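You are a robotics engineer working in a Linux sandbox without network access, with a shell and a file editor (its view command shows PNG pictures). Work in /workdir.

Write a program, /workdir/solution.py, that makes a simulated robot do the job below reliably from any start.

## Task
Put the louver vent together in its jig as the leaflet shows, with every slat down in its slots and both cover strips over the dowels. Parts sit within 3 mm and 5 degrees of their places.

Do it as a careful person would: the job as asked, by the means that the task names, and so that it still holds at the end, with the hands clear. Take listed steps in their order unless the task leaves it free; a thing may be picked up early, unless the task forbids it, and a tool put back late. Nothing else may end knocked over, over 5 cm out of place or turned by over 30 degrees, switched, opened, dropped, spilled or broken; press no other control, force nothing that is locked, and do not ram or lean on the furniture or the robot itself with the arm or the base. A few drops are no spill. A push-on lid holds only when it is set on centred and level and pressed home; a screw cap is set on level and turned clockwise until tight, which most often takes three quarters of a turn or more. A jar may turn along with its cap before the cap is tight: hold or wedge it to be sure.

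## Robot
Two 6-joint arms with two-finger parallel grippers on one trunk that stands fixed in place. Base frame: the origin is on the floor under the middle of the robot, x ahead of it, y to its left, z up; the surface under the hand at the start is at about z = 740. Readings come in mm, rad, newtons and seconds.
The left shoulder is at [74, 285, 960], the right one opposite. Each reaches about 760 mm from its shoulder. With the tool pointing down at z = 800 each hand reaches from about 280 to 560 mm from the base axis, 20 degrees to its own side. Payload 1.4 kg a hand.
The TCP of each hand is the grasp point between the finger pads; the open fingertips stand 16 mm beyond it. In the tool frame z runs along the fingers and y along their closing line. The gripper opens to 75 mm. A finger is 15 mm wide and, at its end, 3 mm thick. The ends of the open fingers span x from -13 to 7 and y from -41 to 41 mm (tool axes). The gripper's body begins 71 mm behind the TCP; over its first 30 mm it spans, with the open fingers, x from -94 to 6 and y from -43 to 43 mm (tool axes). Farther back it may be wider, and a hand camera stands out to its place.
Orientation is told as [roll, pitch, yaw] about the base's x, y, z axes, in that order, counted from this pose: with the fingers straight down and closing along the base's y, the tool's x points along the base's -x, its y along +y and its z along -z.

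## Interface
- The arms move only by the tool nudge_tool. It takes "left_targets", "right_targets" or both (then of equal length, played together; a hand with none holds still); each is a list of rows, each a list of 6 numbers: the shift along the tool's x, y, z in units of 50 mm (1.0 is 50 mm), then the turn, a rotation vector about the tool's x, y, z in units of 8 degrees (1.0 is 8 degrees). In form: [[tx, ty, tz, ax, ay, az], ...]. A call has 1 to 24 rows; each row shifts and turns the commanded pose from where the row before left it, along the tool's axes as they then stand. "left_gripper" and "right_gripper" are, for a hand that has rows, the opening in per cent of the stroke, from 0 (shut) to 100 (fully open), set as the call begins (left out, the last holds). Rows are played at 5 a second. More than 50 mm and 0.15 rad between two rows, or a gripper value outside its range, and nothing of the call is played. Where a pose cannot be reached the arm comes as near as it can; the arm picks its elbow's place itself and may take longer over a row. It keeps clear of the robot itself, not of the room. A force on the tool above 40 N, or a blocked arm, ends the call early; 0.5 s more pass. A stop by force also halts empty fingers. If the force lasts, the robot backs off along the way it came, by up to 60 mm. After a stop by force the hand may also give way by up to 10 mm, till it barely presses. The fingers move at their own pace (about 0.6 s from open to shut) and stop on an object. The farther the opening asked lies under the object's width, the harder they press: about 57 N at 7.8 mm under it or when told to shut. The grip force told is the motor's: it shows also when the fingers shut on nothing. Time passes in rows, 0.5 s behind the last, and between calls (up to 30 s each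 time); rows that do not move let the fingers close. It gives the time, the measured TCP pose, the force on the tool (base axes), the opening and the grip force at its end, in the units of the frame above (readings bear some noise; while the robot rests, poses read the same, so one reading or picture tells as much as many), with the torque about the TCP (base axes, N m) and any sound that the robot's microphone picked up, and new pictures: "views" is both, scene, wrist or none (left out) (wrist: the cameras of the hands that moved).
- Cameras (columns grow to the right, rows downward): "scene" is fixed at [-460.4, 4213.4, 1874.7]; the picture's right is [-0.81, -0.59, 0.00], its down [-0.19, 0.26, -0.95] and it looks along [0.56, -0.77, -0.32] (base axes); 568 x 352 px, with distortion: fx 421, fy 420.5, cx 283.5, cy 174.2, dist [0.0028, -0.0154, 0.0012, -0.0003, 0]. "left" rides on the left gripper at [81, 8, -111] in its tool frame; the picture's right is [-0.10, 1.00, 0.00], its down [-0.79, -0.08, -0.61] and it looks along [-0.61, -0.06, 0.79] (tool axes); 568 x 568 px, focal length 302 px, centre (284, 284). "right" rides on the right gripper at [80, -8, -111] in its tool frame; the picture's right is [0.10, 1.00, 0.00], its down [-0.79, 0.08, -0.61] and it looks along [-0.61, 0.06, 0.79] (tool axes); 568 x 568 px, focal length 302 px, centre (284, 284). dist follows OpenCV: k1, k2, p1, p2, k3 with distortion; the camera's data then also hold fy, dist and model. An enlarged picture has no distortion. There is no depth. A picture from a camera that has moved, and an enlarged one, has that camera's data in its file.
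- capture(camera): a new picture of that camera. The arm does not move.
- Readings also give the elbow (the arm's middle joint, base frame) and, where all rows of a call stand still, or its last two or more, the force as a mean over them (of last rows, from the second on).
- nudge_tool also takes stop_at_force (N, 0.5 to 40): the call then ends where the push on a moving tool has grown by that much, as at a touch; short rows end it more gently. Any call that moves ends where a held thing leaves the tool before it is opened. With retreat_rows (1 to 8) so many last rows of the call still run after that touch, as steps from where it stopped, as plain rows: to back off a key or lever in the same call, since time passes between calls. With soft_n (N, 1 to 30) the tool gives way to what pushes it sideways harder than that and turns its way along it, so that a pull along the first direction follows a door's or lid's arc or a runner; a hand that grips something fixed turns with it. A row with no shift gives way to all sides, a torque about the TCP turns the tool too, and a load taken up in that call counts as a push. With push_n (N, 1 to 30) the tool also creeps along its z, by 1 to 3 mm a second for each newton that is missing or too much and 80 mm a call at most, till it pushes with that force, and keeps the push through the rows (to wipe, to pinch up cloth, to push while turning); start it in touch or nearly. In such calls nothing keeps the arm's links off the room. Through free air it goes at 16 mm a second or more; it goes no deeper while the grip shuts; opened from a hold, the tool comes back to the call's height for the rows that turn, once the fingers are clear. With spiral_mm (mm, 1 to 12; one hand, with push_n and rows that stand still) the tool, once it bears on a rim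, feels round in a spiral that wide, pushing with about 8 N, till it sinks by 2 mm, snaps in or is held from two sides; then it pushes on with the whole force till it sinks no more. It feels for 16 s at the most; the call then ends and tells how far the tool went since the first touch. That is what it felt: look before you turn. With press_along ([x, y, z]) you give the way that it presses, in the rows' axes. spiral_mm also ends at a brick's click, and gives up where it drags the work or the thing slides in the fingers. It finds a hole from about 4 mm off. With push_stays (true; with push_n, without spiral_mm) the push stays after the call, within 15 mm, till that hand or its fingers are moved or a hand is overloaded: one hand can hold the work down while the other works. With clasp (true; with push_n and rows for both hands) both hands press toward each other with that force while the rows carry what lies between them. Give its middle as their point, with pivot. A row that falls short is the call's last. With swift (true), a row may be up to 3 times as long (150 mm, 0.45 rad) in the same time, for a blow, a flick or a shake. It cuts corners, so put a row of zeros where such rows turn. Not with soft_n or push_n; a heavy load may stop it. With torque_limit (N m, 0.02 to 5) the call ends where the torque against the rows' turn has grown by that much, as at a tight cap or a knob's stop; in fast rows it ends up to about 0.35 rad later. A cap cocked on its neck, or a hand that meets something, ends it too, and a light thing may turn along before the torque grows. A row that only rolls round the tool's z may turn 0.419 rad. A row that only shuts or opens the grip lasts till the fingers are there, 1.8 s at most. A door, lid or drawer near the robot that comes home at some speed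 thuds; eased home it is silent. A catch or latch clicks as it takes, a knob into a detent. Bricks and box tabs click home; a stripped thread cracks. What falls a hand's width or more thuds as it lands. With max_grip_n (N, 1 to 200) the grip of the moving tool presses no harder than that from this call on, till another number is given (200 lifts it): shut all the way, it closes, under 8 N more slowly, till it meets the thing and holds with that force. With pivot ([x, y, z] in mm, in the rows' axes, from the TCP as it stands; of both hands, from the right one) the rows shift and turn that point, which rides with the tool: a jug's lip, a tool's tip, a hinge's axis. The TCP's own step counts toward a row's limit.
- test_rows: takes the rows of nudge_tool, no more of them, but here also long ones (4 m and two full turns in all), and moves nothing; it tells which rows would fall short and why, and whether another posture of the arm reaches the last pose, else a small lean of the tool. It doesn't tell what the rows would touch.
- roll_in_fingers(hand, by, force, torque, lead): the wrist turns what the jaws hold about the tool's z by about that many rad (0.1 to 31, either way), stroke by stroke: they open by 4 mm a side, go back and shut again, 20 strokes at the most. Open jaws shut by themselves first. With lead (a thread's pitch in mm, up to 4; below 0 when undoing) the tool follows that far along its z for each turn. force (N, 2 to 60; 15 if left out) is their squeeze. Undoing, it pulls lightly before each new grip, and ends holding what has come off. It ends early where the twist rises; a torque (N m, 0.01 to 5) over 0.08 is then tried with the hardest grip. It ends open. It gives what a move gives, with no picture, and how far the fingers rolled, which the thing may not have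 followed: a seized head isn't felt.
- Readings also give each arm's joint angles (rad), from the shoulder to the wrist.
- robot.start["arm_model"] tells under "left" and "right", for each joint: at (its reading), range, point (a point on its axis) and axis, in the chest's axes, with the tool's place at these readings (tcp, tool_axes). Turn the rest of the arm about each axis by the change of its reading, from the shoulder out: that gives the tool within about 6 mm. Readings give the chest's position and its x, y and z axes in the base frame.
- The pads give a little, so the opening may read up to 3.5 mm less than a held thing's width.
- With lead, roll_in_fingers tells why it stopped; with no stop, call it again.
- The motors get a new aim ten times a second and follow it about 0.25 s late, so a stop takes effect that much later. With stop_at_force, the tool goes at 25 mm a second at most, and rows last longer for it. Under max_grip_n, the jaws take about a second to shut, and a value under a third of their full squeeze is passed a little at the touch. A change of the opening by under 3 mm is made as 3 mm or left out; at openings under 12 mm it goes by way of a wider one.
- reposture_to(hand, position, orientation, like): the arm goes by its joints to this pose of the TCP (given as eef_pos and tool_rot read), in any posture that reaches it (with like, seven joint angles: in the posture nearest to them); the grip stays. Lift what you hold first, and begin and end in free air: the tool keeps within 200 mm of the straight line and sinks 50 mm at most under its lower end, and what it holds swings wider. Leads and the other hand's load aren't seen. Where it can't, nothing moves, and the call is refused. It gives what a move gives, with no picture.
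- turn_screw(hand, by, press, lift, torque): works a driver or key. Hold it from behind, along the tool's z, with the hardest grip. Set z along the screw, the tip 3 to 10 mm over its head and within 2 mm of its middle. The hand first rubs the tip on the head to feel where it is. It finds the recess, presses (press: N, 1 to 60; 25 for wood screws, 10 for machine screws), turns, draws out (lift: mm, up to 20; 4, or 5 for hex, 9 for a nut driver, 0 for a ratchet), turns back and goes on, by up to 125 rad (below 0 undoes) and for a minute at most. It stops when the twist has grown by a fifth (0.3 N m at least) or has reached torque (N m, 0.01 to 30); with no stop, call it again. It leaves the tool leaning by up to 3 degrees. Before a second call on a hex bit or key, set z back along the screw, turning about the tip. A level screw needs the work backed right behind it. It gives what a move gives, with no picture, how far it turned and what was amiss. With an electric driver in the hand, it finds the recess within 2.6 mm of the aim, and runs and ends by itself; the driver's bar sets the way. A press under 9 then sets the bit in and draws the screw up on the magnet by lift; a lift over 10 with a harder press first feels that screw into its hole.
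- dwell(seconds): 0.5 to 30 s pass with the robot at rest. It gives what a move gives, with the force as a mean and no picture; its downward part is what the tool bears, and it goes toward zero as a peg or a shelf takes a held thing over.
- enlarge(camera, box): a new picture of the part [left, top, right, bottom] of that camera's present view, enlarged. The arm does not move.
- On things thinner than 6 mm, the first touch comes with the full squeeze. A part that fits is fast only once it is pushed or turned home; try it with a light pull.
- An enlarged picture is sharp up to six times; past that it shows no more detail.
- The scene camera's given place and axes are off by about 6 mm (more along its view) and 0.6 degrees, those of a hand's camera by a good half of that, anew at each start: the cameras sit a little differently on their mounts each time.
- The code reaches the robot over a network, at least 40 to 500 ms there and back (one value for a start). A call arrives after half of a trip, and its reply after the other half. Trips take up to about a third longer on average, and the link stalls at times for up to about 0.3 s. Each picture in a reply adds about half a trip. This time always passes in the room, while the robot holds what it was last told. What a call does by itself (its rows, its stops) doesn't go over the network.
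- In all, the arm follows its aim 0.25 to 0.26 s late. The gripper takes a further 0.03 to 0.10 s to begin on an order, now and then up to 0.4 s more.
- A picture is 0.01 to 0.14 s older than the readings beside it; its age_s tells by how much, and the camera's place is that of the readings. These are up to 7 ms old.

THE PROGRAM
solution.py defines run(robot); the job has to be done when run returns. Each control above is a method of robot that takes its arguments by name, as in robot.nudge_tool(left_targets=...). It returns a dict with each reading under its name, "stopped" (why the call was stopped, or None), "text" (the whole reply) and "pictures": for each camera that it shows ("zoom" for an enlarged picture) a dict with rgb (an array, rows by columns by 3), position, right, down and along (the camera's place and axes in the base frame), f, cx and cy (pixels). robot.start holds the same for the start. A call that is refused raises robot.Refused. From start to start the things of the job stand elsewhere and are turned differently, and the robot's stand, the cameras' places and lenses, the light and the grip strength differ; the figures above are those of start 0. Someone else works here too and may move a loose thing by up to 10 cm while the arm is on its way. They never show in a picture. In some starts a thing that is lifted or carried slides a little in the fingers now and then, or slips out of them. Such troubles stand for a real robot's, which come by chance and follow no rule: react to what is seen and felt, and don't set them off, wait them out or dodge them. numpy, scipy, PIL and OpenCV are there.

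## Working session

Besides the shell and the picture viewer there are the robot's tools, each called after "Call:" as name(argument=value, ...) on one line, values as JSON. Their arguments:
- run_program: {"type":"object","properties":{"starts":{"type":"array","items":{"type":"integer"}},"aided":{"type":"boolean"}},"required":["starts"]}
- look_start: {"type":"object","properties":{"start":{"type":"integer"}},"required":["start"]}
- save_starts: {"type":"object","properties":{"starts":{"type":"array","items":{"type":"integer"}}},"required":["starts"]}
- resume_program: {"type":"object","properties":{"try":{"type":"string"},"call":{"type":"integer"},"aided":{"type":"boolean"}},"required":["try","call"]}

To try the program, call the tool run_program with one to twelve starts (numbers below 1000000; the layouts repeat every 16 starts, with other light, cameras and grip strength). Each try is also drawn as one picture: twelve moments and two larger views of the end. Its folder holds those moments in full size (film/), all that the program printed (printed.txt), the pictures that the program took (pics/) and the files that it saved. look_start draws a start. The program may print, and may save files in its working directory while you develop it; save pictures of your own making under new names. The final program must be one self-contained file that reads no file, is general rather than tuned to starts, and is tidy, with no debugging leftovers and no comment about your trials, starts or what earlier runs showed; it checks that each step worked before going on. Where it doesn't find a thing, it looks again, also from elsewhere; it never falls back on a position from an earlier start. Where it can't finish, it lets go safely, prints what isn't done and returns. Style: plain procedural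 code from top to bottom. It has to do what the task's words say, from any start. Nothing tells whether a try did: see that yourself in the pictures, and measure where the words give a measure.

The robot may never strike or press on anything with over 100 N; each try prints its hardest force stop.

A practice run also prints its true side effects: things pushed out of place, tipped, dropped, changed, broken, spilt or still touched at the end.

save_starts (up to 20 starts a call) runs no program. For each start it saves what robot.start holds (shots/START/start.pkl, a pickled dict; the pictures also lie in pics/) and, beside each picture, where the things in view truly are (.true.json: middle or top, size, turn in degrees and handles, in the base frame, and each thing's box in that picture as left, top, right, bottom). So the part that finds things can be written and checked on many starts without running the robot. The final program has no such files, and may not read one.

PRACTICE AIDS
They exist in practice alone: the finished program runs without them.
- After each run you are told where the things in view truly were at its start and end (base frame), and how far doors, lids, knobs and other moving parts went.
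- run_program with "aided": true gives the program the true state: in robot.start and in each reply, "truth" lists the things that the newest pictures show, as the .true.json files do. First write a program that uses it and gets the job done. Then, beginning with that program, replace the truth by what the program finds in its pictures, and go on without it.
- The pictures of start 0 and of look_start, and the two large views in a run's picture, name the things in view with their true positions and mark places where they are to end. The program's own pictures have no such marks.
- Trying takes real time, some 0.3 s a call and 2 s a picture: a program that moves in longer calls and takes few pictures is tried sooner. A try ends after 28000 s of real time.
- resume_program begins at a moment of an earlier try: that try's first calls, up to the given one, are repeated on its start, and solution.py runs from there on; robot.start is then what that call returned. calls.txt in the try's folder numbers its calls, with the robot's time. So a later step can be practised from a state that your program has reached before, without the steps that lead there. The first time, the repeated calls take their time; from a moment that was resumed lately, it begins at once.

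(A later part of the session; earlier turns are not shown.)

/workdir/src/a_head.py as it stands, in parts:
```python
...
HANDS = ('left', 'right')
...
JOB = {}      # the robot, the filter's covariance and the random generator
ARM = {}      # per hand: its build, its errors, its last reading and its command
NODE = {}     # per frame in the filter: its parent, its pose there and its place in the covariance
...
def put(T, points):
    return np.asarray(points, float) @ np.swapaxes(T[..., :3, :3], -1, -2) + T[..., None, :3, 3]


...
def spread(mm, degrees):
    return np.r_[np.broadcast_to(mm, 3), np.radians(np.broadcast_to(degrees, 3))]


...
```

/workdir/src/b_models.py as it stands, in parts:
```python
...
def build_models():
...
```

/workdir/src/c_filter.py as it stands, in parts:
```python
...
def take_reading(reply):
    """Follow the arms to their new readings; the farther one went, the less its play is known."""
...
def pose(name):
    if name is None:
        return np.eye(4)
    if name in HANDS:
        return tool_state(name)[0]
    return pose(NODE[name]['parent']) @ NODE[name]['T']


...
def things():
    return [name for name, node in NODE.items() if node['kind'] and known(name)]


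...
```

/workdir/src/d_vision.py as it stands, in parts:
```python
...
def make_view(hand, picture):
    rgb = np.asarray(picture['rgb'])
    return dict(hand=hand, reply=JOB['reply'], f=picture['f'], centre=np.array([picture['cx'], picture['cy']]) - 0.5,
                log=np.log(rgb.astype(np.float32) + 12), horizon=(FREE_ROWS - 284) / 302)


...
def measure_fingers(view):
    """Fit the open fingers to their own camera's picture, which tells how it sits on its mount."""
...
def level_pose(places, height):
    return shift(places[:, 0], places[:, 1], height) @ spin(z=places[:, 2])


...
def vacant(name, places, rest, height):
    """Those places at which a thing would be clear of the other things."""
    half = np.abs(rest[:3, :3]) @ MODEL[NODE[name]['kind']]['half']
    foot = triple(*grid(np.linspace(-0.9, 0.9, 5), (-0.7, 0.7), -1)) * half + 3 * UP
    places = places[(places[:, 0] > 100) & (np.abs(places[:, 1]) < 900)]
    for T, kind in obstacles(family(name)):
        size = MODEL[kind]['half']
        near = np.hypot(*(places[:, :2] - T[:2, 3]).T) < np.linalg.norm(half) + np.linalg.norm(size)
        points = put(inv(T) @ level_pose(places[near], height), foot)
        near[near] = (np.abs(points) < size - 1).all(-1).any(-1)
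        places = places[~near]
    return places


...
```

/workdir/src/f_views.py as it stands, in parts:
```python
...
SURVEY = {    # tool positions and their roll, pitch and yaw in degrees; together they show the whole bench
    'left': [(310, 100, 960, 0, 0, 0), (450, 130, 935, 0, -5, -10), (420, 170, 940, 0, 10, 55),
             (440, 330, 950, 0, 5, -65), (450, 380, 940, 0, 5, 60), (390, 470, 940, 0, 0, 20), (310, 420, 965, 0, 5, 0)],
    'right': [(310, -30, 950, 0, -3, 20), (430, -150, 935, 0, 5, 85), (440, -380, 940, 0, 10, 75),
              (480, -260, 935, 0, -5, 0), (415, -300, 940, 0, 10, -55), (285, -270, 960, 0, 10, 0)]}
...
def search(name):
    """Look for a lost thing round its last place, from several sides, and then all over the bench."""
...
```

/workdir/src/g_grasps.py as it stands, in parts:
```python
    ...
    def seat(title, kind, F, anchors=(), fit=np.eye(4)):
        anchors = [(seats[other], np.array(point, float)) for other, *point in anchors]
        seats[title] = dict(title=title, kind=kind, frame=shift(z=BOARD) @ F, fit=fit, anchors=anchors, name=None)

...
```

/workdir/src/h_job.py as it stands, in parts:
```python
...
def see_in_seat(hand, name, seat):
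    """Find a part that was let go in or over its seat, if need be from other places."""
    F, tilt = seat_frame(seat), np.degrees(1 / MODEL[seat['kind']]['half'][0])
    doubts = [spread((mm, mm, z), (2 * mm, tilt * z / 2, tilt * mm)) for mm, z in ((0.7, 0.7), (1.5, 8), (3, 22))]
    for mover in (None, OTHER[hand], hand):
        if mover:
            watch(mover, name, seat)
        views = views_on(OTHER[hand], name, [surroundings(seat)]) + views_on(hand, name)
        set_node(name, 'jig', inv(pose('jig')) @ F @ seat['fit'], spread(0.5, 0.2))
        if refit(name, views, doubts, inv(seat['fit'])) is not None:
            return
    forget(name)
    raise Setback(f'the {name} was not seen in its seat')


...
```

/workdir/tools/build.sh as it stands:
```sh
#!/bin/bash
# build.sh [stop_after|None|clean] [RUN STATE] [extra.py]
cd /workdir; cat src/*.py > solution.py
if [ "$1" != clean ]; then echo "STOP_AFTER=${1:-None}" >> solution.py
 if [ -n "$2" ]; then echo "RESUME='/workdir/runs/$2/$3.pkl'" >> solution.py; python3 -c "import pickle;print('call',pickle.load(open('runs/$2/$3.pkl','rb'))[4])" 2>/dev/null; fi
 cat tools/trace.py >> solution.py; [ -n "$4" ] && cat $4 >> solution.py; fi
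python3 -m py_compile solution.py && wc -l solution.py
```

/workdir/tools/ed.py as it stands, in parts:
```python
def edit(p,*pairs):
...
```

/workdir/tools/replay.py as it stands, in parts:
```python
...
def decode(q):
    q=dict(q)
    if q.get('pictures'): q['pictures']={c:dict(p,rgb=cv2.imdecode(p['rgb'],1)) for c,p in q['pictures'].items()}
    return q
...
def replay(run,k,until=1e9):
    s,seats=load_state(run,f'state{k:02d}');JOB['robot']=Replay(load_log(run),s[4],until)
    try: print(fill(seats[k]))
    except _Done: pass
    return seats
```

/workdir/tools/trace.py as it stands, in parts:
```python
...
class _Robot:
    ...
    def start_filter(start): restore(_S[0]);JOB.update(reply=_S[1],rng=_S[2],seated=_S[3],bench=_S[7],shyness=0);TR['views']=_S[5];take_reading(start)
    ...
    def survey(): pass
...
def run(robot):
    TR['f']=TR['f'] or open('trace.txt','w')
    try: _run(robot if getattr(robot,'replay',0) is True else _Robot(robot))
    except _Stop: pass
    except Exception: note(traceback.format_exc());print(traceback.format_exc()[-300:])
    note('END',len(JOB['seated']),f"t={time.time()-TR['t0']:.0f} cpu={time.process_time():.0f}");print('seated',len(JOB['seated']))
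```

View /workdir/view/a.jpg

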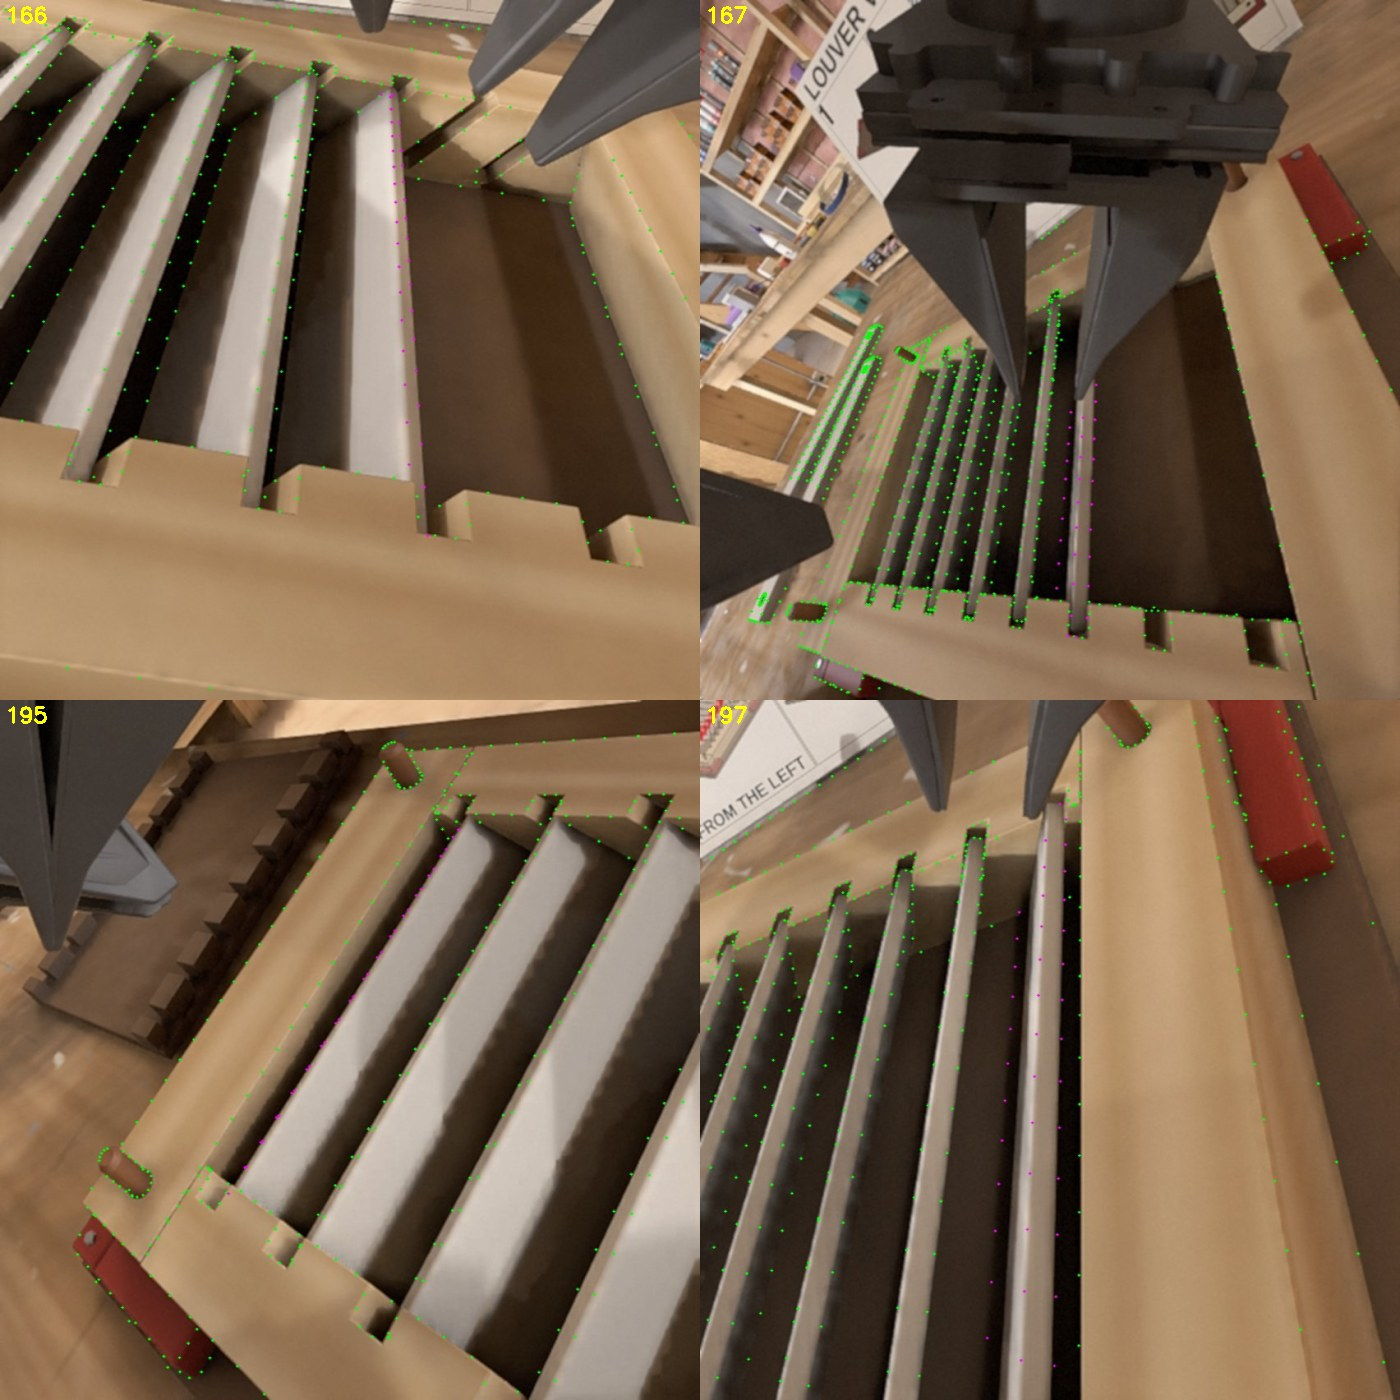

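```bash
cd /workdir; df -h /workdir | tail -1; du -sh runs/019_start1 runs/019_start1/pics runs; cat tools/ed.py; python3 - <<'E'
exec(open('/workdir/tools/ed.py').read())
edit('src/d_vision.py',("""    places = places[(places[:, 0] > 100) & (np.abs(places[:, 1]) < 900)]
""","""    nearest = put(level_pose(places, height), foot)[..., 0].min(1)
    places = places[(nearest > max(pose('jig')[0, 3] - 260, 110)) & (np.abs(places[:, 1]) < 900)]
"""))
edit('src/h_job.py',("""    doubts = [spread((mm, mm, z), (2 * mm, tilt * z / 2, tilt * mm)) for mm, z in ((0.7, 0.7), (1.5, 8), (3, 22))]
""","""    doubts = [spread((mm, mm, z), (1.4 if seat['kind'] == 'slat' else 2 * mm, tilt * z / 2, tilt * mm))
              for mm, z in ((0.7, 0.7), (1.5, 8), (3, 22))]
"""))
edit('tools/trace.py',("""cpu={time.process_time():.0f}");print('seated'""","""cpu={time.process_time():.0f} rss={__import__('resource').getrusage(0).ru_maxrss//1000}");print('seated'"""))
E
cat > tools/surv.py <<'E'
# surv.py RUN... : replay the survey of logged runs with the present code
exec(open('/workdir/tools/dev.py').read());exec(open('/workdir/tools/replay.py').read())
def resurvey(run):
    L=[];f=open(f'/workdir/runs/{run}/log.pkl','rb')
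    for _ in range(46):
        try: L.append(pickle.load(f))
        except Exception: break
    NODE.clear();ARM.clear();JOB.clear();build_models();st=decode(L[0][2]);start_filter(st);JOB.update(seated=[])
    for h in HANDS: measure_fingers(make_view(h,st['pictures'][h]))
    V={h:[] for h in HANDS}
    for n,k,q in L[1:43]:
        if n!='capture': take_reading(q);last=q
        else:
            h=k['camera']
            if len(V[h])<len(SURVEY[h]): V[h].append(make_view(h,decode(q)['pictures'][h]))
    class R:
        def dwell(s,**k): return last
    JOB['robot']=R();globals()['survey_views']=lambda h:V[h];survey();return L,V
if __name__=='__main__':
  for run in sys.argv[1:]:
    t=time.time();L,V=resurvey(run);print(run,[(n,pose(n)[:2,3].round().astype(int).tolist()) for n in things() if NODE[n]['kind'] not in('slat','dowel')],round(time.time()-t))
E
/usr/bin/time -v python3 tools/surv.py 019_start5 2>&1 | grep "start5\|Maximum res\|Error\|line"
```

```text
/dev/vda        252G  4.2G   77G   6% /
193M	runs/019_start1
2.6G	runs
def edit(p,*pairs):
    p='/workdir/'+p;s=open(p).read()
    for a,b in pairs:
        if isinstance(a,tuple):
            i=s.index(a[0]);j=s.index(a[1],i) if a[1] else len(s);s=s[:i]+b+s[j:]
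        else:
            assert s.count(a)==1,(p,a,s.count(a));s=s.replace(a,b)
    open(p,'w').write(s)
bash: line 316: /usr/bin/time: No such file or directory
```

```bash
cd /workdir; python3 tools/surv.py 019_start5 019_start1; tools/build.sh
```

```text
019_start5 [('jig', [454, 83]), ('leaflet', [804, 178]), ('comb', [398, -241]), ('block', [434, -424]), ('near stile', [474, 317]), ('far stile', [440, 383]), ('rail 1', [568, -252]), ('rail 2', [620, -54]), ('strip 1', [536, 568]), ('strip 2', [604, 464])] 11
019_start1 [('jig', [367, 58]), ('leaflet', [734, 46]), ('comb', [296, -245]), ('block', [270, -445]), ('near stile', [405, 317]), ('far stile', [414, 379]), ('rail 1', [553, -324]), ('rail 2', [475, -311]), ('strip 1', [426, 453]), ('strip 2', [522, 529])] 13
2149 solution.py
```

Call:
run_program(starts=[96,98,100,101,102,103,104,105], aided=true)

```text
start 96: the program ran to its end; ended at 2341 s after 1048 calls; force stops 0; side effects: none; picture: runs/020_start96/film.png
truly, at the start (base frame, mm): slotted stile middle [470.0, 347.0, 759.0], turned 6.0 degrees; short rail middle [579.0, -222.0, 759.0], turned -93.0 degrees; cover strip middle [470.0, 503.0, 746.0], turned 0.0 degrees; slotted stile middle [518.0, 438.0, 759.0], turned -3.0 degrees; short rail middle [713.0, -287.0, 759.0], turned 75.0 degrees; cover strip middle [543.0, 595.0, 746.0], turned -9.0 degrees; louver slat middle [311.0, -199.0, 766.0], turned -179.0 degrees; louver slat middle [339.0, -195.0, 766.0], turned -179.0 degrees; louver slat middle [367.0, -192.0, 766.0], turned -179.0 degrees; louver slat middle [395.0, -189.0, 766.0], turned -179.0 degrees; louver slat middle [423.0, -186.0, 766.0], turned -179.0 degrees; louver slat middle [450.0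, -182.0, 766.0], turned -179.0 degrees; louver slat middle [478.0, -179.0, 766.0], turned -179.0 degrees; louver slat middle [506.0, -176.0, 766.0], turned -179.0 degrees; dowel middle [350.0, -348.0, 774.0], turned -123.0 degrees; dowel middle [388.0, -373.0, 774.0], turned -123.0 degrees
truly, at the end (base frame, mm): slotted stile middle [358.0, 120.0, 771.0], turned -90.0 degrees; short rail middle [459.0, 270.0, 771.0], turned 0.0 degrees; cover strip middle [561.0, 120.0, 796.0], turned -90.0 degrees; slotted stile middle [561.0, 121.0, 771.0], turned -90.0 degrees; short rail middle [459.0, -29.0, 771.0], turned 0.0 degrees; cover strip middle [359.0, 121.0, 796.0], turned -90.0 degrees; louver slat middle [460.0, 197.0, 772.0], turned -90.0 degrees; louver slat middle [460.0, 167.0, 772.0], turned -90.0 degrees; louver slat middle [460.0, 136.0, 772.0], turned -90.0 degrees; louver slat middle [459.0, 106.0, 772.0], turned -90.0 degrees; louver slat middle [461.0, 75.0, 772.0], turned -90.0 degrees; louver slat middle [460.0, 45.0, 772.0], turned -90.0 degrees; louver slat middle [460.0, 14.0, 772.0], turned -90.0 degrees; dowel middle [359.0, -28.0, 781.0], turned 76.0 degrees; dowel middle [561.0, -28.0, 781.0], turned -90.0 degrees; dowel block middle [406.0, -384.0, 751.0], turned -123.0 degrees
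seated 18

start 98: the program ran to its end; ended at 2150 s after 985 calls; force stops 0; side effects: none; picture: runs/020_start98/film.png
truly, at the start (base frame, mm): slotted stile middle [521.0, 289.0, 759.0], turned 174.0 degrees; short rail middle [554.0, -245.0, 759.0], turned -89.0 degrees; cover strip middle [462.0, 457.0, 746.0], turned 1.0 degrees; slotted stile middle [447.0, 382.0, 759.0], turned 2.0 degrees; short rail middle [630.0, -289.0, 759.0], turned 88.0 degrees; cover strip middle [493.0, 591.0, 746.0], turned -173.0 degrees; louver slat middle [305.0, -216.0, 766.0], turned 90.0 degrees; louver slat middle [333.0, -216.0, 766.0], turned 90.0 degrees; louver slat middle [361.0, -216.0, 766.0], turned 180.0 degrees; louver slat middle [389.0, -217.0, 766.0], turned 90.0 degrees; louver slat middle [417.0, -217.0, 766.0], turned 90.0 degrees; louver slat middle [445.0, -217.0, 766.0], turned 90.0 degrees; louver slat middle [473.0, -217.0, 766.0], turned 90.0 degrees; louver slat middle [501.0, -217.0, 766.0], turned 90.0 degrees; dowel middle [311.0, -413.0, 774.0], turned -91.0 degrees; dowel middle [356.0, -413.0, 774.0], turned -91.0 degrees
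truly, at the end (base frame, mm): slotted stile middle [358.0, 70.0, 771.0], turned -90.0 degrees; short rail middle [459.0, 219.0, 771.0], turned 0.0 degrees; cover strip middle [560.0, 70.0, 796.0], turned 90.0 degrees; slotted stile middle [561.0, 71.0, 771.0], turned -90.0 degrees; short rail middle [459.0, -79.0, 771.0], turned -180.0 degrees; cover strip middle [358.0, 71.0, 796.0], turned 90.0 degrees; louver slat middle [460.0, 177.0, 772.0], turned -90.0 degrees; louver slat middle [461.0, 147.0, 772.0], turned -90.0 degrees; louver slat middle [459.0, 116.0, 772.0], turned -90.0 degrees; louver slat middle [459.0, 86.0, 772.0], turned -90.0 degrees; louver slat middle [459.0, 55.0, 772.0], turned -90.0 degrees; louver slat middle [459.0, 25.0, 772.0], turned -90.0 degrees; louver slat middle [461.0, -6.0, 772.0], turned -90.0 degrees; louver slat middle [459.0, -36.0, 772.0], turned -90.0 degrees; dowel middle [359.0, 219.0, 781.0], turned 45.0 degrees; dowel middle [359.0, -79.0, 781.0], turned -30.0 degrees
seated 18

start 100: the program ran to its end; ended at 2019 s after 904 calls; force stops 0; side effects: none; picture: runs/020_start100/film.png
truly, at the start (base frame, mm): slotted stile middle [526.0, 349.0, 759.0], turned 0.0 degrees; short rail middle [709.0, -89.0, 759.0], turned 93.0 degrees; cover strip middle [635.0, 487.0, 746.0], turned 5.0 degrees; slotted stile middle [555.0, 412.0, 759.0], turned -3.0 degrees; short rail middle [544.0, -415.0, 759.0], turned 176.0 degrees; cover strip middle [501.0, 594.0, 746.0], turned -166.0 degrees; louver slat middle [351.0, -186.0, 766.0], turned 90.0 degrees; louver slat middle [379.0, -189.0, 766.0], turned 90.0 degrees; louver slat middle [407.0, -192.0, 766.0], turned 90.0 degrees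; louver slat middle [435.0, -195.0, 766.0], turned 90.0 degrees; louver slat middle [463.0, -198.0, 766.0], turned 90.0 degrees; louver slat middle [491.0, -201.0, 766.0], turned 90.0 degrees; louver slat middle [518.0, -203.0, 766.0], turned 90.0 degrees; louver slat middle [546.0, -206.0, 766.0], turned 90.0 degrees; dowel middle [360.0, -331.0, 774.0], turned -96.0 degrees; dowel middle [404.0, -336.0, 774.0], turned -96.0 degrees
truly, at the end (base frame, mm): slotted stile middle [408.0, 120.0, 771.0], turned -90.0 degrees; short rail middle [510.0, -29.0, 771.0], turned 0.0 degrees; cover strip middle [635.0, 487.0, 746.0], turned 5.0 degrees; slotted stile middle [611.0, 121.0, 771.0], turned -90.0 degrees; short rail middle [510.0, 270.0, 771.0], turned 0.0 degrees; cover strip middle [501.0, 594.0, 746.0], turned -166.0 degrees; louver slat middle [511.0, 228.0, 772.0], turned -90.0 degrees; louver slat middle [510.0, 197.0, 772.0], turned -90.0 degrees; louver slat middle [509.0, 167.0, 772.0], turned -90.0 degrees; louver slat middle [509.0, 136.0, 772.0], turned -90.0 degrees; louver slat middle [509.0, 106.0, 772.0], turned -90.0 degrees; louver slat middle [511.0, 75.0, 772.0], turned -90.0 degrees; louver slat middle [509.0, 45.0, 772.0], turned -90.0 degrees; louver slat middle [510.0, 14.0, 772.0], turned -90.0 degrees; dowel middle [409.0, -29.0, 781.0], turned -75.0 degrees; dowel middle [611.0, -29.0, 781.0], turned -60.0 degrees
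Not done: the far strip and what follows it; no way to take it was found.
seated 16

start 101: the program ran to its end; ended at 289 s after 128 calls; force stops 0; side effects: none; picture: runs/020_start101/film.png
truly, at the start (base frame, mm): slotted stile middle [487.0, 304.0, 759.0], turned -1.0 degrees; short rail middle [565.0, -267.0, 759.0], turned -89.0 degrees; cover strip middle [621.0, 448.0, 746.0], turned 2.0 degrees; slotted stile middle [455.0, 372.0, 759.0], turned 0.0 degrees; short rail middle [623.0, -70.0, 759.0], turned -90.0 degrees; cover strip middle [556.0, 553.0, 746.0], turned 4.0 degrees; louver slat middle [298.0, -261.0, 766.0], turned -173.0 degrees; louver slat middle [326.0, -258.0, 766.0], turned 179.0 degrees; louver slat middle [354.0, -255.0, 766.0], turned 179.0 degrees; louver slat middle [382.0, -252.0, 766.0], turned 179.0 degrees; louver slat middle [410.0, -249.0, 766.0], turned 179.0 degrees; louver slat middle [438.0, -246.0, 766.0], turned 179.0 degrees; louver slat middle [465.0, -243.0, 766.0], turned 179.0 degrees; louver slat middle [493.0, -240.0, 766.0], turned 179.0 degrees; dowel middle [362.0, -452.0, 774.0], turned -75.0 degrees; dowel middle [406.0, -440.0, 774.0], turned -75.0 degrees
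truly, at the end (base frame, mm): slotted stile middle [487.0, 304.0, 759.0], turned -1.0 degrees; short rail middle [565.0, -267.0, 759.0], turned -89.0 degrees; cover strip middle [621.0, 448.0, 746.0], turned 2.0 degrees; slotted stile middle [562.0, 67.0, 778.0], turned -90.0 degrees; short rail middle [623.0, -70.0, 759.0], turned -90.0 degrees; cover strip middle [556.0, 553.0, 746.0], turned 4.0 degrees; louver slat middle [298.0, -261.0, 766.0], turned -173.0 degrees; louver slat middle [326.0, -258.0, 766.0], turned 179.0 degrees; louver slat middle [354.0, -255.0, 766.0], turned 179.0 degrees; louver slat middle [382.0, -252.0, 766.0], turned 179.0 degrees; louver slat middle [410.0, -249.0, 766.0], turned 179.0 degrees; louver slat middle [438.0, -246.0, 766.0], turned 179.0 degrees; louver slat middle [465.0, -243.0, 766.0], turned 179.0 degrees; louver slat middle [493.0, -240.0, 766.0], turned 179.0 degrees; dowel middle [362.0, -452.0, 774.0], turned -75.0 degrees; dowel middle [406.0, -440.0, 774.0], turned -75.0 degrees
Not done: the far stile and what follows it; the far stile was not found.
seated 0

start 102: the program ran to its end; ended at 2038 s after 895 calls; force stops 0; side effects: none; picture: runs/020_start102/film.png
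truly, at the start (base frame, mm): slotted stile middle [520.0, 331.0, 759.0], turned 1.0 degrees; short rail middle [562.0, -225.0, 759.0], turned -90.0 degrees; cover strip middle [470.0, 494.0, 746.0], turned 1.0 degrees; slotted stile middle [530.0, 394.0, 759.0], turned -2.0 degrees; short rail middle [699.0, -230.0, 759.0], turned -121.0 degrees; cover strip middle [488.0, 583.0, 746.0], turned -11.0 degrees; louver slat middle [305.0, -203.0, 766.0], turned 0.0 degrees; louver slat middle [333.0, -201.0, 766.0], turned 90.0 degrees; louver slat middle [361.0, -199.0, 766.0], turned 90.0 degrees; louver slat middle [388.0, -197.0, 766.0], turned 0.0 degrees; louver slat middle [416.0, -195.0, 766.0], turned 0.0 degrees; louver slat middle [444.0, -193.0, 766.0], turned 90.0 degrees; louver slat middle [472.0, -192.0, 766.0], turned 0.0 degrees; louver slat middle [500.0, -190.0, 766.0], turned 0.0 degrees; dowel middle [310.0, -389.0, 774.0], turned -78.0 degrees; dowel middle [354.0, -380.0, 774.0], turned -78.0 degrees
truly, at the end (base frame, mm): slotted stile middle [358.0, 121.0, 771.0], turned -90.0 degrees; short rail middle [459.0, -29.0, 771.0], turned 180.0 degrees; cover strip middle [560.0, 120.0, 796.0], turned -90.0 degrees; slotted stile middle [561.0, 121.0, 771.0], turned -90.0 degrees; short rail middle [459.0, 270.0, 771.0], turned 0.0 degrees; cover strip middle [359.0, 121.0, 796.0], turned -90.0 degrees; louver slat middle [459.0, 228.0, 772.0], turned -90.0 degrees; louver slat middle [459.0, 197.0, 772.0], turned -90.0 degrees; louver slat middle [460.0, 167.0, 772.0], turned -90.0 degrees; louver slat middle [460.0, 136.0, 772.0], turned -90.0 degrees; louver slat middle [459.0, 106.0, 772.0], turned -90.0 degrees; louver slat middle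 [460.0, 75.0, 772.0], turned -90.0 degrees; louver slat middle [460.0, 45.0, 772.0], turned -90.0 degrees; louver slat middle [459.0, 14.0, 772.0], turned -90.0 degrees; dowel middle [358.0, -28.0, 781.0], turned -15.0 degrees; dowel middle [560.0, -28.0, 781.0], turned -75.0 degrees
seated 18

start 103: the program ran to its end; ended at 2154 s after 975 calls; force stops 0; side effects: none; picture: runs/020_start103/film.png
truly, at the start (base frame, mm): slotted stile middle [402.0, 338.0, 759.0], turned 1.0 degrees; short rail middle [511.0, -151.0, 759.0], turned -99.0 degrees; cover strip middle [463.0, 649.0, 746.0], turned -174.0 degrees; slotted stile middle [394.0, 457.0, 759.0], turned 1.0 degrees; short rail middle [639.0, -154.0, 759.0], turned 77.0 degrees; louver slat middle [212.0, -199.0, 766.0], turned 179.0 degrees; louver slat middle [240.0, -201.0, 766.0], turned 178.0 degrees; louver slat middle [268.0, -202.0, 766.0], turned 176.0 degrees; louver slat middle [296.0, -204.0, 766.0], turned 179.0 degrees; louver slat middle [324.0, -206.0, 766.0], turned 179.0 degrees; louver slat middle [352.0, -207.0, 766.0], turned 176.0 degrees; louver slat middle [380.0, -209.0, 766.0], turned 179.0 degrees; louver slat middle [408.0, -211.0, 766.0], turned 179.0 degrees; dowel middle [369.0, -403.0, 774.0], turned -64.0 degrees; dowel middle [409.0, -383.0, 774.0], turned -64.0 degrees; dowel middle [450.0, -364.0, 774.0], turned -64.0 degrees
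truly, at the end (base frame, mm): slotted stile middle [258.0, 121.0, 771.0], turned -90.0 degrees; short rail middle [360.0, 270.0, 771.0], turned -180.0 degrees; cover strip middle [258.0, 120.0, 796.0], turned 90.0 degrees; slotted stile middle [461.0, 121.0, 771.0], turned -90.0 degrees; short rail middle [359.0, -29.0, 771.0], turned 180.0 degrees; cover strip middle [460.0, 120.0, 796.0], turned 90.0 degrees; louver slat middle [360.0, 14.0, 772.0], turned -90.0 degrees; louver slat middle [359.0, 45.0, 772.0], turned -90.0 degrees; louver slat middle [360.0, 75.0, 772.0], turned -90.0 degrees; louver slat middle [359.0, 106.0, 772.0], turned -90.0 degrees; louver slat middle [359.0, 136.0, 772.0], turned -90.0 degrees; louver slat middle [360.0, 167.0, 772.0], turned -90.0 degrees; louver slat middle [359.0, 197.0, 772.0], turned -90.0 degrees; louver slat middle [360.0, 228.0, 772.0], turned -90.0 degrees; dowel middle [461.0, -29.0, 781.0], turned -165.0 degrees; dowel middle [258.0, -29.0, 781.0], turned 118.0 degrees
seated 18

start 104: the program ran to its end; ended at 2245 s after 849 calls; force stops 0; side effects: none; picture: runs/020_start104/film.png
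truly, at the start (base frame, mm): slotted stile middle [526.0, 78.0, 759.0], turned -89.0 degrees; short rail middle [491.0, -271.0, 759.0], turned -95.0 degrees; cover strip middle [424.0, 434.0, 746.0], turned 0.0 degrees; slotted stile middle [366.0, 341.0, 759.0], turned -8.0 degrees; short rail middle [664.0, -325.0, 759.0], turned 46.0 degrees; cover strip middle [424.0, 551.0, 746.0], turned -20.0 degrees; louver slat middle [197.0, -249.0, 766.0], turned 90.0 degrees; louver slat middle [225.0, -248.0, 766.0], turned 90.0 degrees; louver slat middle [253.0, -246.0, 766.0], turned 90.0 degrees; louver slat middle [281.0, -245.0, 766.0], turned 90.0 degrees; louver slat middle [309.0, -244.0, 766.0], turned 90.0 degrees; louver slat middle [337.0, -242.0, 766.0], turned 90.0 degrees; louver slat middle [365.0, -241.0, 766.0], turned 90.0 degrees; louver slat middle [393.0, -239.0, 766.0], turned 90.0 degrees; dowel middle [257.0, -383.0, 774.0], turned -110.0 degrees; dowel middle [299.0, -399.0, 774.0], turned -110.0 degrees
truly, at the end (base frame, mm): slotted stile middle [258.0, 71.0, 771.0], turned -90.0 degrees; short rail middle [359.0, 220.0, 771.0], turned 0.0 degrees; cover strip middle [460.0, 70.0, 796.0], turned -90.0 degrees; slotted stile middle [461.0, 70.0, 771.0], turned -90.0 degrees; short rail middle [359.0, -79.0, 771.0], turned 0.0 degrees; cover strip middle [258.0, 71.0, 796.0], turned -90.0 degrees; louver slat middle [359.0, -36.0, 772.0], turned -90.0 degrees; louver slat middle [359.0, -5.0, 772.0], turned -90.0 degrees; louver slat middle [360.0, 25.0, 772.0], turned -90.0 degrees; louver slat middle [360.0, 56.0, 772.0], turned -90.0 degrees; louver slat middle [359.0, 86.0, 772.0], turned -90.0 degrees; louver slat middle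 [360.0, 117.0, 772.0], turned -90.0 degrees; louver slat middle [359.0, 147.0, 772.0], turned -90.0 degrees; louver slat middle [359.0, 178.0, 772.0], turned -90.0 degrees; dowel middle [461.0, -79.0, 781.0], turned 59.0 degrees; dowel middle [259.0, -78.0, 781.0], turned 75.0 degrees
seated 18

start 105: the program ran to its end; ended at 1963 s after 871 calls; force stops 0; side effects: none; picture: runs/020_start105/film.png
truly, at the start (base frame, mm): slotted stile middle [437.0, 255.0, 759.0], turned 0.0 degrees; short rail middle [416.0, -517.0, 759.0], turned -179.0 degrees; cover strip middle [465.0, 441.0, 746.0], turned -4.0 degrees; slotted stile middle [409.0, 325.0, 759.0], turned 0.0 degrees; short rail middle [654.0, -322.0, 759.0], turned 91.0 degrees; cover strip middle [518.0, 526.0, 746.0], turned 2.0 degrees; louver slat middle [250.0, -273.0, 766.0], turned 90.0 degrees; louver slat middle [278.0, -273.0, 766.0], turned 90.0 degrees; louver slat middle [306.0, -273.0, 766.0], turned 90.0 degrees; louver slat middle [334.0, -273.0, 766.0], turned 90.0 degrees; louver slat middle [362.0, -273.0, 766.0], turned 90.0 degrees; louver slat middle [390.0, -273.0, 766.0], turned 90.0 degrees; louver slat middle [418.0, -273.0, 766.0], turned 90.0 degrees; louver slat middle [446.0, -274.0, 766.0], turned 90.0 degrees; dowel middle [354.0, -446.0, 774.0], turned -78.0 degrees; dowel middle [398.0, -437.0, 774.0], turned -78.0 degrees
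truly, at the end (base frame, mm): slotted stile middle [309.0, 21.0, 771.0], turned -90.0 degrees; short rail middle [410.0, 170.0, 771.0], turned -180.0 degrees; cover strip middle [510.0, 20.0, 796.0], turned -90.0 degrees; slotted stile middle [511.0, 21.0, 771.0], turned -90.0 degrees; short rail middle [409.0, -129.0, 771.0], turned -180.0 degrees; cover strip middle [308.0, 20.0, 796.0], turned -90.0 degrees; louver slat middle [410.0, -86.0, 772.0], turned -90.0 degrees; louver slat middle [409.0, -55.0, 772.0], turned -90.0 degrees; louver slat middle [411.0, -25.0, 772.0], turned -90.0 degrees; louver slat middle [410.0, 6.0, 772.0], turned -90.0 degrees; louver slat middle [411.0, 36.0, 772.0], turned -90.0 degrees; louver slat middle [409.0, 67.0, 772.0], turned -90.0 degrees; louver slat middle [411.0, 97.0, 772.0], turned -90.0 degrees; louver slat middle [410.0, 128.0, 772.0], turned -90.0 degrees; dowel middle [511.0, -128.0, 781.0], turned 165.0 degrees; dowel middle [308.0, -128.0, 781.0], turned 149.0 degrees
seated 18
```

```bash
cd /workdir; for s in 96 98 100 102 103 104 105; do echo == $s; grep -h "END\|SETBACK\|STOPPED\|TEXT\|search\|push_home\|drive_again" runs/020_start$s/trace.txt | cut -c1-140 | awk '{k=$0; sub(/^\[[0-9]+\] /,"",k); if(k!=p)print; p=k}'; done; echo; grep -v "settle\|grip" runs/020_start101/trace.txt | cut -c1-170
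```

```text
== 96
[133]   STOPPED stopped in row 18 (left hand): the arm was blocked (arm near the other arm); the commanded pose is now the measured one
[133] SETBACK in go : the arm was stopped
[135]   TEXT right hand out of reach, approached as far as the arm can: row 2 (row 2: the arm would meet the other arm; short by 5.0 mm and 
[135] SETBACK in go : the arm was stopped
[137]   TEXT right hand out of reach, approached as far as the arm can: row 2 (row 2: the arm would meet the other arm; short by 5.0 mm and 
[137] SETBACK in go : the arm was stopped
[139]   TEXT right hand out of reach, approached as far as the arm can: row 2 (row 2: the arm would meet the other arm; short by 5.0 mm and 
[139] SETBACK in go : the arm was stopped
[141]   TEXT right hand out of reach, approached as far as the arm can: row 1 (row 1: the arm would meet the other arm; short by 3.0 mm and 
[141] SETBACK in go : the arm was stopped
[143]   TEXT right hand out of reach, approached as far as the arm can: row 2 (row 2: the arm would meet the other arm; short by 6.0 mm and 
[143] SETBACK in go : the arm was stopped
[145]   TEXT right hand out of reach, approached as far as the arm can: row 2 (row 2: the arm would meet the other arm; short by 5.0 mm and 
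[145] SETBACK in go : the arm was stopped
[147]   TEXT right hand out of reach, approached as far as the arm can: row 2 (row 2: the arm would meet the other arm; short by 6.0 mm and 
[147] SETBACK in go : the arm was stopped
[149]   TEXT right hand out of reach, approached as far as the arm can: row 1 (row 1: the arm would meet the other arm; short by 3.0 mm and 
[149] SETBACK in go : the arm was stopped
[151]   TEXT right hand out of reach, approached as far as the arm can: row 1 (row 1: the arm would meet the other arm; short by 3.0 mm and 
[151] SETBACK in go : the arm was stopped
[153]   TEXT right hand out of reach, approached as far as the arm can: row 2 (row 2: the arm would meet the other arm; short by 4.0 mm and 
[153] SETBACK in go : the arm was stopped
[334] SETBACK in take : the dowel 4 was not where it had been
[335]   search ['block']
[354] SETBACK in take : the dowel 4 was not where it had been
[355]   search ['block']
[370] SETBACK in take : the dowel 4 was not where it had been
[371]   search ['block']
[388] SETBACK in take : the dowel 2 was not where it had been
[389]   search ['block']
[418] SETBACK in take : the dowel 4 was not where it had been
[786] SETBACK in put_in : the slat 4 did not go in
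[906] SETBACK in take : the slat 1 was not where it had been
[907]   search ['comb']
[1048] END 18 t=2031 cpu=106 rss=452
== 98
[607] SETBACK in put_in : the slat 6 did not go in
[916] SETBACK in put_in : the strip 1 had slid in the fingers
[934] SETBACK in put_in : the strip 1 was not seen in the hand
[956] SETBACK in put_in : the strip 1 had slid in the fingers
[985] END 18 t=1920 cpu=78 rss=474
== 100
[217] SETBACK in put_in : the rail 2 had slid in the fingers
[305] SETBACK in take : the dowel 1 was not where it had been
[306]   search ['block']
[525] SETBACK in put_in : the slat 8 did not go in
[889] SETBACK in plan_leg : no way to take it was found
[904] END 16 t=1775 cpu=76 rss=441
== 102
[895] END 18 t=1784 cpu=71 rss=467
== 103
[128] SETBACK in take : the rail 1 was not where it had been
[129]   search ['rail 1']
[273] SETBACK in take : the dowel 1 was not where it had been
[274]   search ['block']
[362] SETBACK in take : the dowel 2 was not where it had been
[363]   search ['block']
[379] SETBACK in take : the dowel 4 was not where it had been
[380]   search ['block']
[975] END 18 t=1843 cpu=97 rss=502
== 104
[715]   TEXT right hand out of reach, approached as far as the arm can: row 4 (row 4: the arm would meet the robot's body; short by 3.0 mm a
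[715] SETBACK in glide : the arm was stopped
[717]   TEXT right hand out of reach, approached as far as the arm can: row 1 (row 1: the arm would meet the robot's body; short by 5.0 mm a
[717] SETBACK in go : the arm was stopped
[720] SETBACK in go : there is no free way
[849] END 18 t=1925 cpu=80 rss=491
== 105
[420]   TEXT left hand out of reach, approached as far as the arm can: row 24 (row 24: the arm would meet the other arm; short by 15.0 mm an
[420] SETBACK in go : the arm was stopped
[871] END 18 t=1765 cpu=68 rss=512

[41]   find ['comb'] True [('comb', [399.0, -242.0, 750.0], -82)] v 3 15
[41]   find ['near stile', 'far stile'] True [('far stile', [443.0, 383.0, 759.0], 1)] v 3 15
[41]   find ['near stile'] True [('near stile', [476.0, 316.0, 759.0], 0)] v 3 15
[41]   find ['strip 1'] True [('strip 1', [539.0, 567.0, 746.0], 6)] v 3 15
[41]   find ['strip 2'] True [('strip 2', [607.0, 464.0, 746.0], 3)] v 3 15
[41]   find ['rail 1'] True [('rail 1', [568.0, -254.0, 759.0], 93)] v 3 15
[41]   find ['rail 2'] True [('rail 2', [621.0, -55.0, 759.0], 92)] v 3 15
[41]   find ['block'] True [('block', [435.0, -426.0, 751.0], 16)] v 3 15
[41]   find ['leaflet'] True [('leaflet', [806.0, 175.0, 872.0], 98)] v 3 15
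[42] SEAT 0 far stile t=72 cpu=13
[43] LEG far stile left cost 1.0 tip [-22.9   0.   -0.2] z [0.41, 0.0, -0.91] open 58 askew 0 lift 0.0 rel 54
[47]   refit far stile True v [17] moved [-0.  -0.2  0.1 -0.  -0.   0.1] tally [89, 107, 0, 0]
[50]   refit far stile True v [18] moved [ 0.2 -0.3  0.   0.1  0.1  0. ] tally [168, 216, 28, 35]
[60]   refit far stile True v [19] moved [ 0.5  0.  -0.7 -0.3  0.4 -0.5] tally [70, 98, 0, 0]
[61] LEG far stile left cost 0.2 tip [-23.4  -0.2   0.4] z [0.41, 0.01, -0.91] lift 0.0 rel 54
[70]   refit far stile True v [20, 21] moved [-0.1 -0.2 -0.1 -0.5  0.1 -0. ] tally [72, 98, 0, 0] [117, 182, 24, 33]
[73]   STOPPED stopped in row 9 (left hand): the held thing left the tool; the commanded pose is now the measured one
[73] SETBACK in glide : the arm was stopped
[75]   search ['far stile']
[82]   find ['far stile'] False [] v 22 23
[85]   find ['far stile'] False [] v 22 24
[126]   find ['far stile'] False [] v 22 37
[126]   park ['left']
[127]   park ['right']
[128] END 0 t=228 cpu=36 rss=434
```

```bash
cd /workdir; grep -H "left the tool" runs/*/trace.txt | cut -c1-120; python3 - <<'E'
import glob,re
for f in sorted(glob.glob('/workdir/runs/0[12][0-9]_start*/trace.txt')):
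    if int(f.split('/')[3][:3])<16: continue
    for l in open(f):
        m=re.search(r'refit (.*?) True .*moved \[(.*?)\]',l)
        if m:
            v=[float(x) for x in m[2].split()]
            if max(map(abs,v[:3]))>4.5 or max(map(abs,v[3:]))>4.5: print(f.split('/')[3],l.strip()[:130])
E
```

```text
runs/011_start3/trace.txt:[55]   STOPPED stopped in row 10 (left hand): the held thing left the tool; the commanded pose
runs/011_start3/trace.txt:[98]   STOPPED stopped in row 8 (left hand): the held thing left the tool; the commanded pose 
runs/016_start8/trace.txt:[501]   STOPPED stopped in row 17 (left hand): the held thing left the tool; the commanded pos
runs/020_start101/trace.txt:[73]   STOPPED stopped in row 9 (left hand): the held thing left the tool; the commanded pos
016_start1 [292]   refit dowel 1 True v [70] moved [ 0.2  0.   3.6  0.   8.3 -0.1] tally [13, 16, 0, 0]
016_start1 [333]   refit dowel 1 True v [77] moved [-12.2  -0.4  -8.6  -0.   -2.3   0.2] tally [17, 20, 5, 6]
016_start1 [345]   refit dowel 1 True v [79, 81] moved [10.9  0.3  6.7  0.   2.4 -0.3] tally [14, 18, 6, 6] [14, 21, 0, 4]
016_start14 [518]   refit dowel 4 True v [108] moved [-0.2  0.   5.4 -0.   7.7 -0.2] tally [14, 16, 1, 1]
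016_start14 [551]   refit dowel 4 True v [114, 116] moved [-0.8  0.  -1.2  0.  -4.6 -0.1] tally [16, 18, 4, 5] [2, 18, 0, 2]
016_start3 [58]   refit far stile True v [19] moved [ 0.  -0.2 -7.1 -0.2  1.4 -0.3] tally [40, 74, 2, 3]
016_start3 [264]   refit dowel 4 True v [65] moved [-9.7  0.  -6.8  0.  -2.8 -0.3] tally [13, 21, 3, 5]
016_start3 [275]   refit dowel 4 True v [67, 69] moved [ 4.6  0.   2.1 -0.   4.4 -0. ] tally [17, 19, 3, 4] [19, 22, 3, 4]
016_start3 [290]   refit dowel 4 True v [71] moved [-0.6  0.   3.2 -0.1 11.8 -0. ] tally [18, 19, 0, 0]
016_start3 [450]   refit dowel 4 True v [109, 111] moved [-0.5  0.1 -2.7  0.  -4.8 -0.1] tally [14, 16, 2, 5] [15, 21, 2, 3]
016_start3 [473]   refit dowel 4 True v [113, 115] moved [ 8.7 -0.  -2.   0.  -4.8  0.2] tally [11, 12, 3, 3] [8, 12, 2, 2]
016_start8 [479]   refit dowel 1 True v [107] moved [-0.   0.   2.9 -0.   7.2  0. ] tally [13, 16, 0, 0]
016_start8 [492]   refit dowel 1 True v [109, 111] moved [ 7.1  0.   0.3 -0.  -1.  -0. ] tally [13, 15, 3, 3] [14, 16, 0, 4]
019_start1 [258]   refit dowel 4 True v [63, 65] moved [-6.2  0.1 -2.1 -0.  -0.3 -0.1] tally [16, 19, 1, 1] [16, 23, 3, 3]
019_start1 [698]   refit slat 3 True v [166, 167] moved [-1.4  1.5 -2.5  9.6  0.6 -0.9] tally [33, 36, 0, 0] [19, 30, 2, 2]
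019_start1 [787]   refit slat 1 True v [187, 188] moved [  1.3   0.  -11.1   0.3   0.1  -0.1] tally [23, 26, 0, 0] [36, 51, 17, 20]
019_start1 [814]   refit slat 1 True v [195, 197] moved [-0.6  1.6 -0.7  7.7  0.   0. ] tally [30, 33, 0, 0] [23, 39, 1, 1]
019_start3 [671]   refit slat 5 True v [167] moved [ 5.1 -0.2  2.  -0.1  0.7 -0. ] tally [33, 35, 3, 4]
019_start3 [679]   refit slat 5 True v [168, 169] moved [ 1.1 -0.1 -5.8 -0.3 -0.9 -0.2] tally [30, 36, 3, 4] [37, 53, 13, 16]
019_start3 [902]   refit strip 2 True v [221, 222] moved [ 0.   0.4 -7.8 -0.1 -3.1 -0.1] tally [20, 26, 8, 11] [63, 95, 16, 22]
020_start100 [217]   refit rail 2 True v [54, 56] moved [  5.2   0.4 -23.    2.6   5.1   0. ] tally [45, 61, 0, 0] [52, 80, 12, 24]
020_start100 [547]   refit slat 8 True v [131] moved [ 0.8 -0.  -4.7  0.3  2.9  0. ] tally [10, 14, 1, 1]
020_start102 [273]   refit dowel 1 True v [65, 67] moved [-6.2  0.  -2.5 -0.  -2.6 -0.1] tally [18, 19, 5, 5] [17, 22, 3, 5]
020_start103 [195]   refit rail 1 True v [51] moved [  0.4   0.1 -12.2   0.   -2.4   0. ] tally [24, 25, 4, 4]
020_start103 [671]   refit slat 6 True v [169, 170] moved [ 0.1 -0.2 -8.7 -0.4  0.6 -0.5] tally [22, 26, 1, 2] [37, 53, 13, 16]
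020_start104 [137]   refit rail 2 True v [35] moved [-3.3 -0.1 -8.1 -0.2  1.1 -0.1] tally [45, 58, 6, 7]
020_start104 [263]   refit dowel 4 True v [68, 70] moved [-9.4  0.2 -3.5 -0.  -1.6 -0.4] tally [15, 17, 1, 1] [13, 23, 4, 4]
020_start105 [194]   refit rail 1 True v [46] moved [ 0.1 -0.  -4.7  0.  -0.6 -0.1] tally [15, 20, 0, 0]
020_start105 [475]   refit slat 8 True v [108] moved [-1.4 -0.2  5.4  1.1  5.8  0.3] tally [23, 25, 0, 0]
020_start105 [488]   refit slat 8 True v [109, 110] moved [ 1.7  0.  -5.7 -0.4 -5.9 -0.3] tally [17, 25, 0, 0] [45, 53, 16, 20]
020_start105 [519]   refit slat 7 True v [117] moved [-1.1 -0.1  4.3  1.   4.7  0.2] tally [22, 25, 0, 0]
020_start105 [528]   refit slat 7 True v [118, 119] moved [ 1.1 -0.2 -4.2  0.3 -5.  -0.2] tally [23, 25, 0, 0] [47, 54, 11, 12]
020_start105 [557]   refit slat 6 True v [125] moved [-1.4 -0.1  6.3  1.1  5.9  0.3] tally [23, 25, 0, 0]
020_start105 [578]   refit slat 6 True v [128] moved [-0.2  0.1 -5.5 -0.1 -0.8 -0. ] tally [22, 26, 0, 0]
020_start105 [602]   refit slat 5 True v [135] moved [-1.8 -0.1  5.6  1.2  7.5  0.3] tally [23, 25, 0, 0]
020_start105 [612]   refit slat 5 True v [136, 138] moved [ 1.7  0.  -4.7 -0.4 -7.5 -0.2] tally [21, 25, 0, 0] [38, 53, 18, 20]
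020_start105 [644]   refit slat 4 True v [147] moved [-1.1 -0.1  4.1  1.   4.6  0.1] tally [22, 25, 0, 0]
020_start105 [653]   refit slat 4 True v [148, 149] moved [ 0.3 -0.  -4.3 -0.3 -5.2 -0.3] tally [21, 25, 0, 0] [42, 53, 19, 20]
020_start96 [228]   refit rail 1 True v [53] moved [ -1.7   0.3 -14.5  -0.3   1.5   0.1] tally [33, 54, 1, 3]
020_start96 [291]   refit dowel 1 True v [70] moved [-6.7 -0.1 -0.7  0.   1.3  0.3] tally [13, 19, 1, 1]
020_start96 [647]   refit slat 7 True v [158, 159] moved [-0.7 -0.4  4.9  0.2  0.3  0.2] tally [21, 30, 7, 10] [36, 48, 11, 20]
020_start96 [704]   refit slat 6 True v [174] moved [-9.2 -0.  -0.3  0.1 -1.4 -0. ] tally [25, 28, 3, 5]
020_start96 [768]   refit slat 4 True v [192] moved [ 1.   0.1 -2.2 -1.1 -7.  -0.4] tally [22, 31, 2, 2]
020_start96 [784]   refit slat 4 True v [195] moved [ 0.1 -0.2  5.5  0.1  5.1  0. ] tally [28, 33, 5, 6]
020_start98 [101]   refit near stile True v [28] moved [ 7.8 -0.  -4.9 -0.4 -4.4 -0. ] tally [64, 70, 8, 12]
020_start98 [306]   refit dowel 1 True v [72, 74] moved [-4.7  0.5 -0.1 -0.1  0.9  2.3] tally [6, 8, 3, 5] [10, 13, 0, 0]
020_start98 [331]   refit dowel 2 True v [79] moved [ 5.1  0.   0.8  0.   0.9 -0.1] tally [21, 22, 0, 0]
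020_start98 [916]   refit strip 1 True v [219, 221] moved [22.2 -0.1  2.2 -0.6 -0.3 -0. ] tally [25, 33, 0, 0] [54, 94, 10, 21]
020_start98 [924]   refit strip 1 True v [222, 223] moved [12.7 -0.1 -0.3  0.1 -0.   0. ] tally [26, 31, 0, 0] [48, 96, 10, 20]
020_start98 [939]   refit strip 1 True v [228] moved [-11.9  -0.    2.9   0.1   1.3   0. ] tally [47, 65, 5, 16]
020_start98 [956]   refit strip 1 True v [230, 231] moved [20.8  0.  -1.2  0.4  1.   0.1] tally [59, 72, 9, 16] [64, 85, 13, 15]
```

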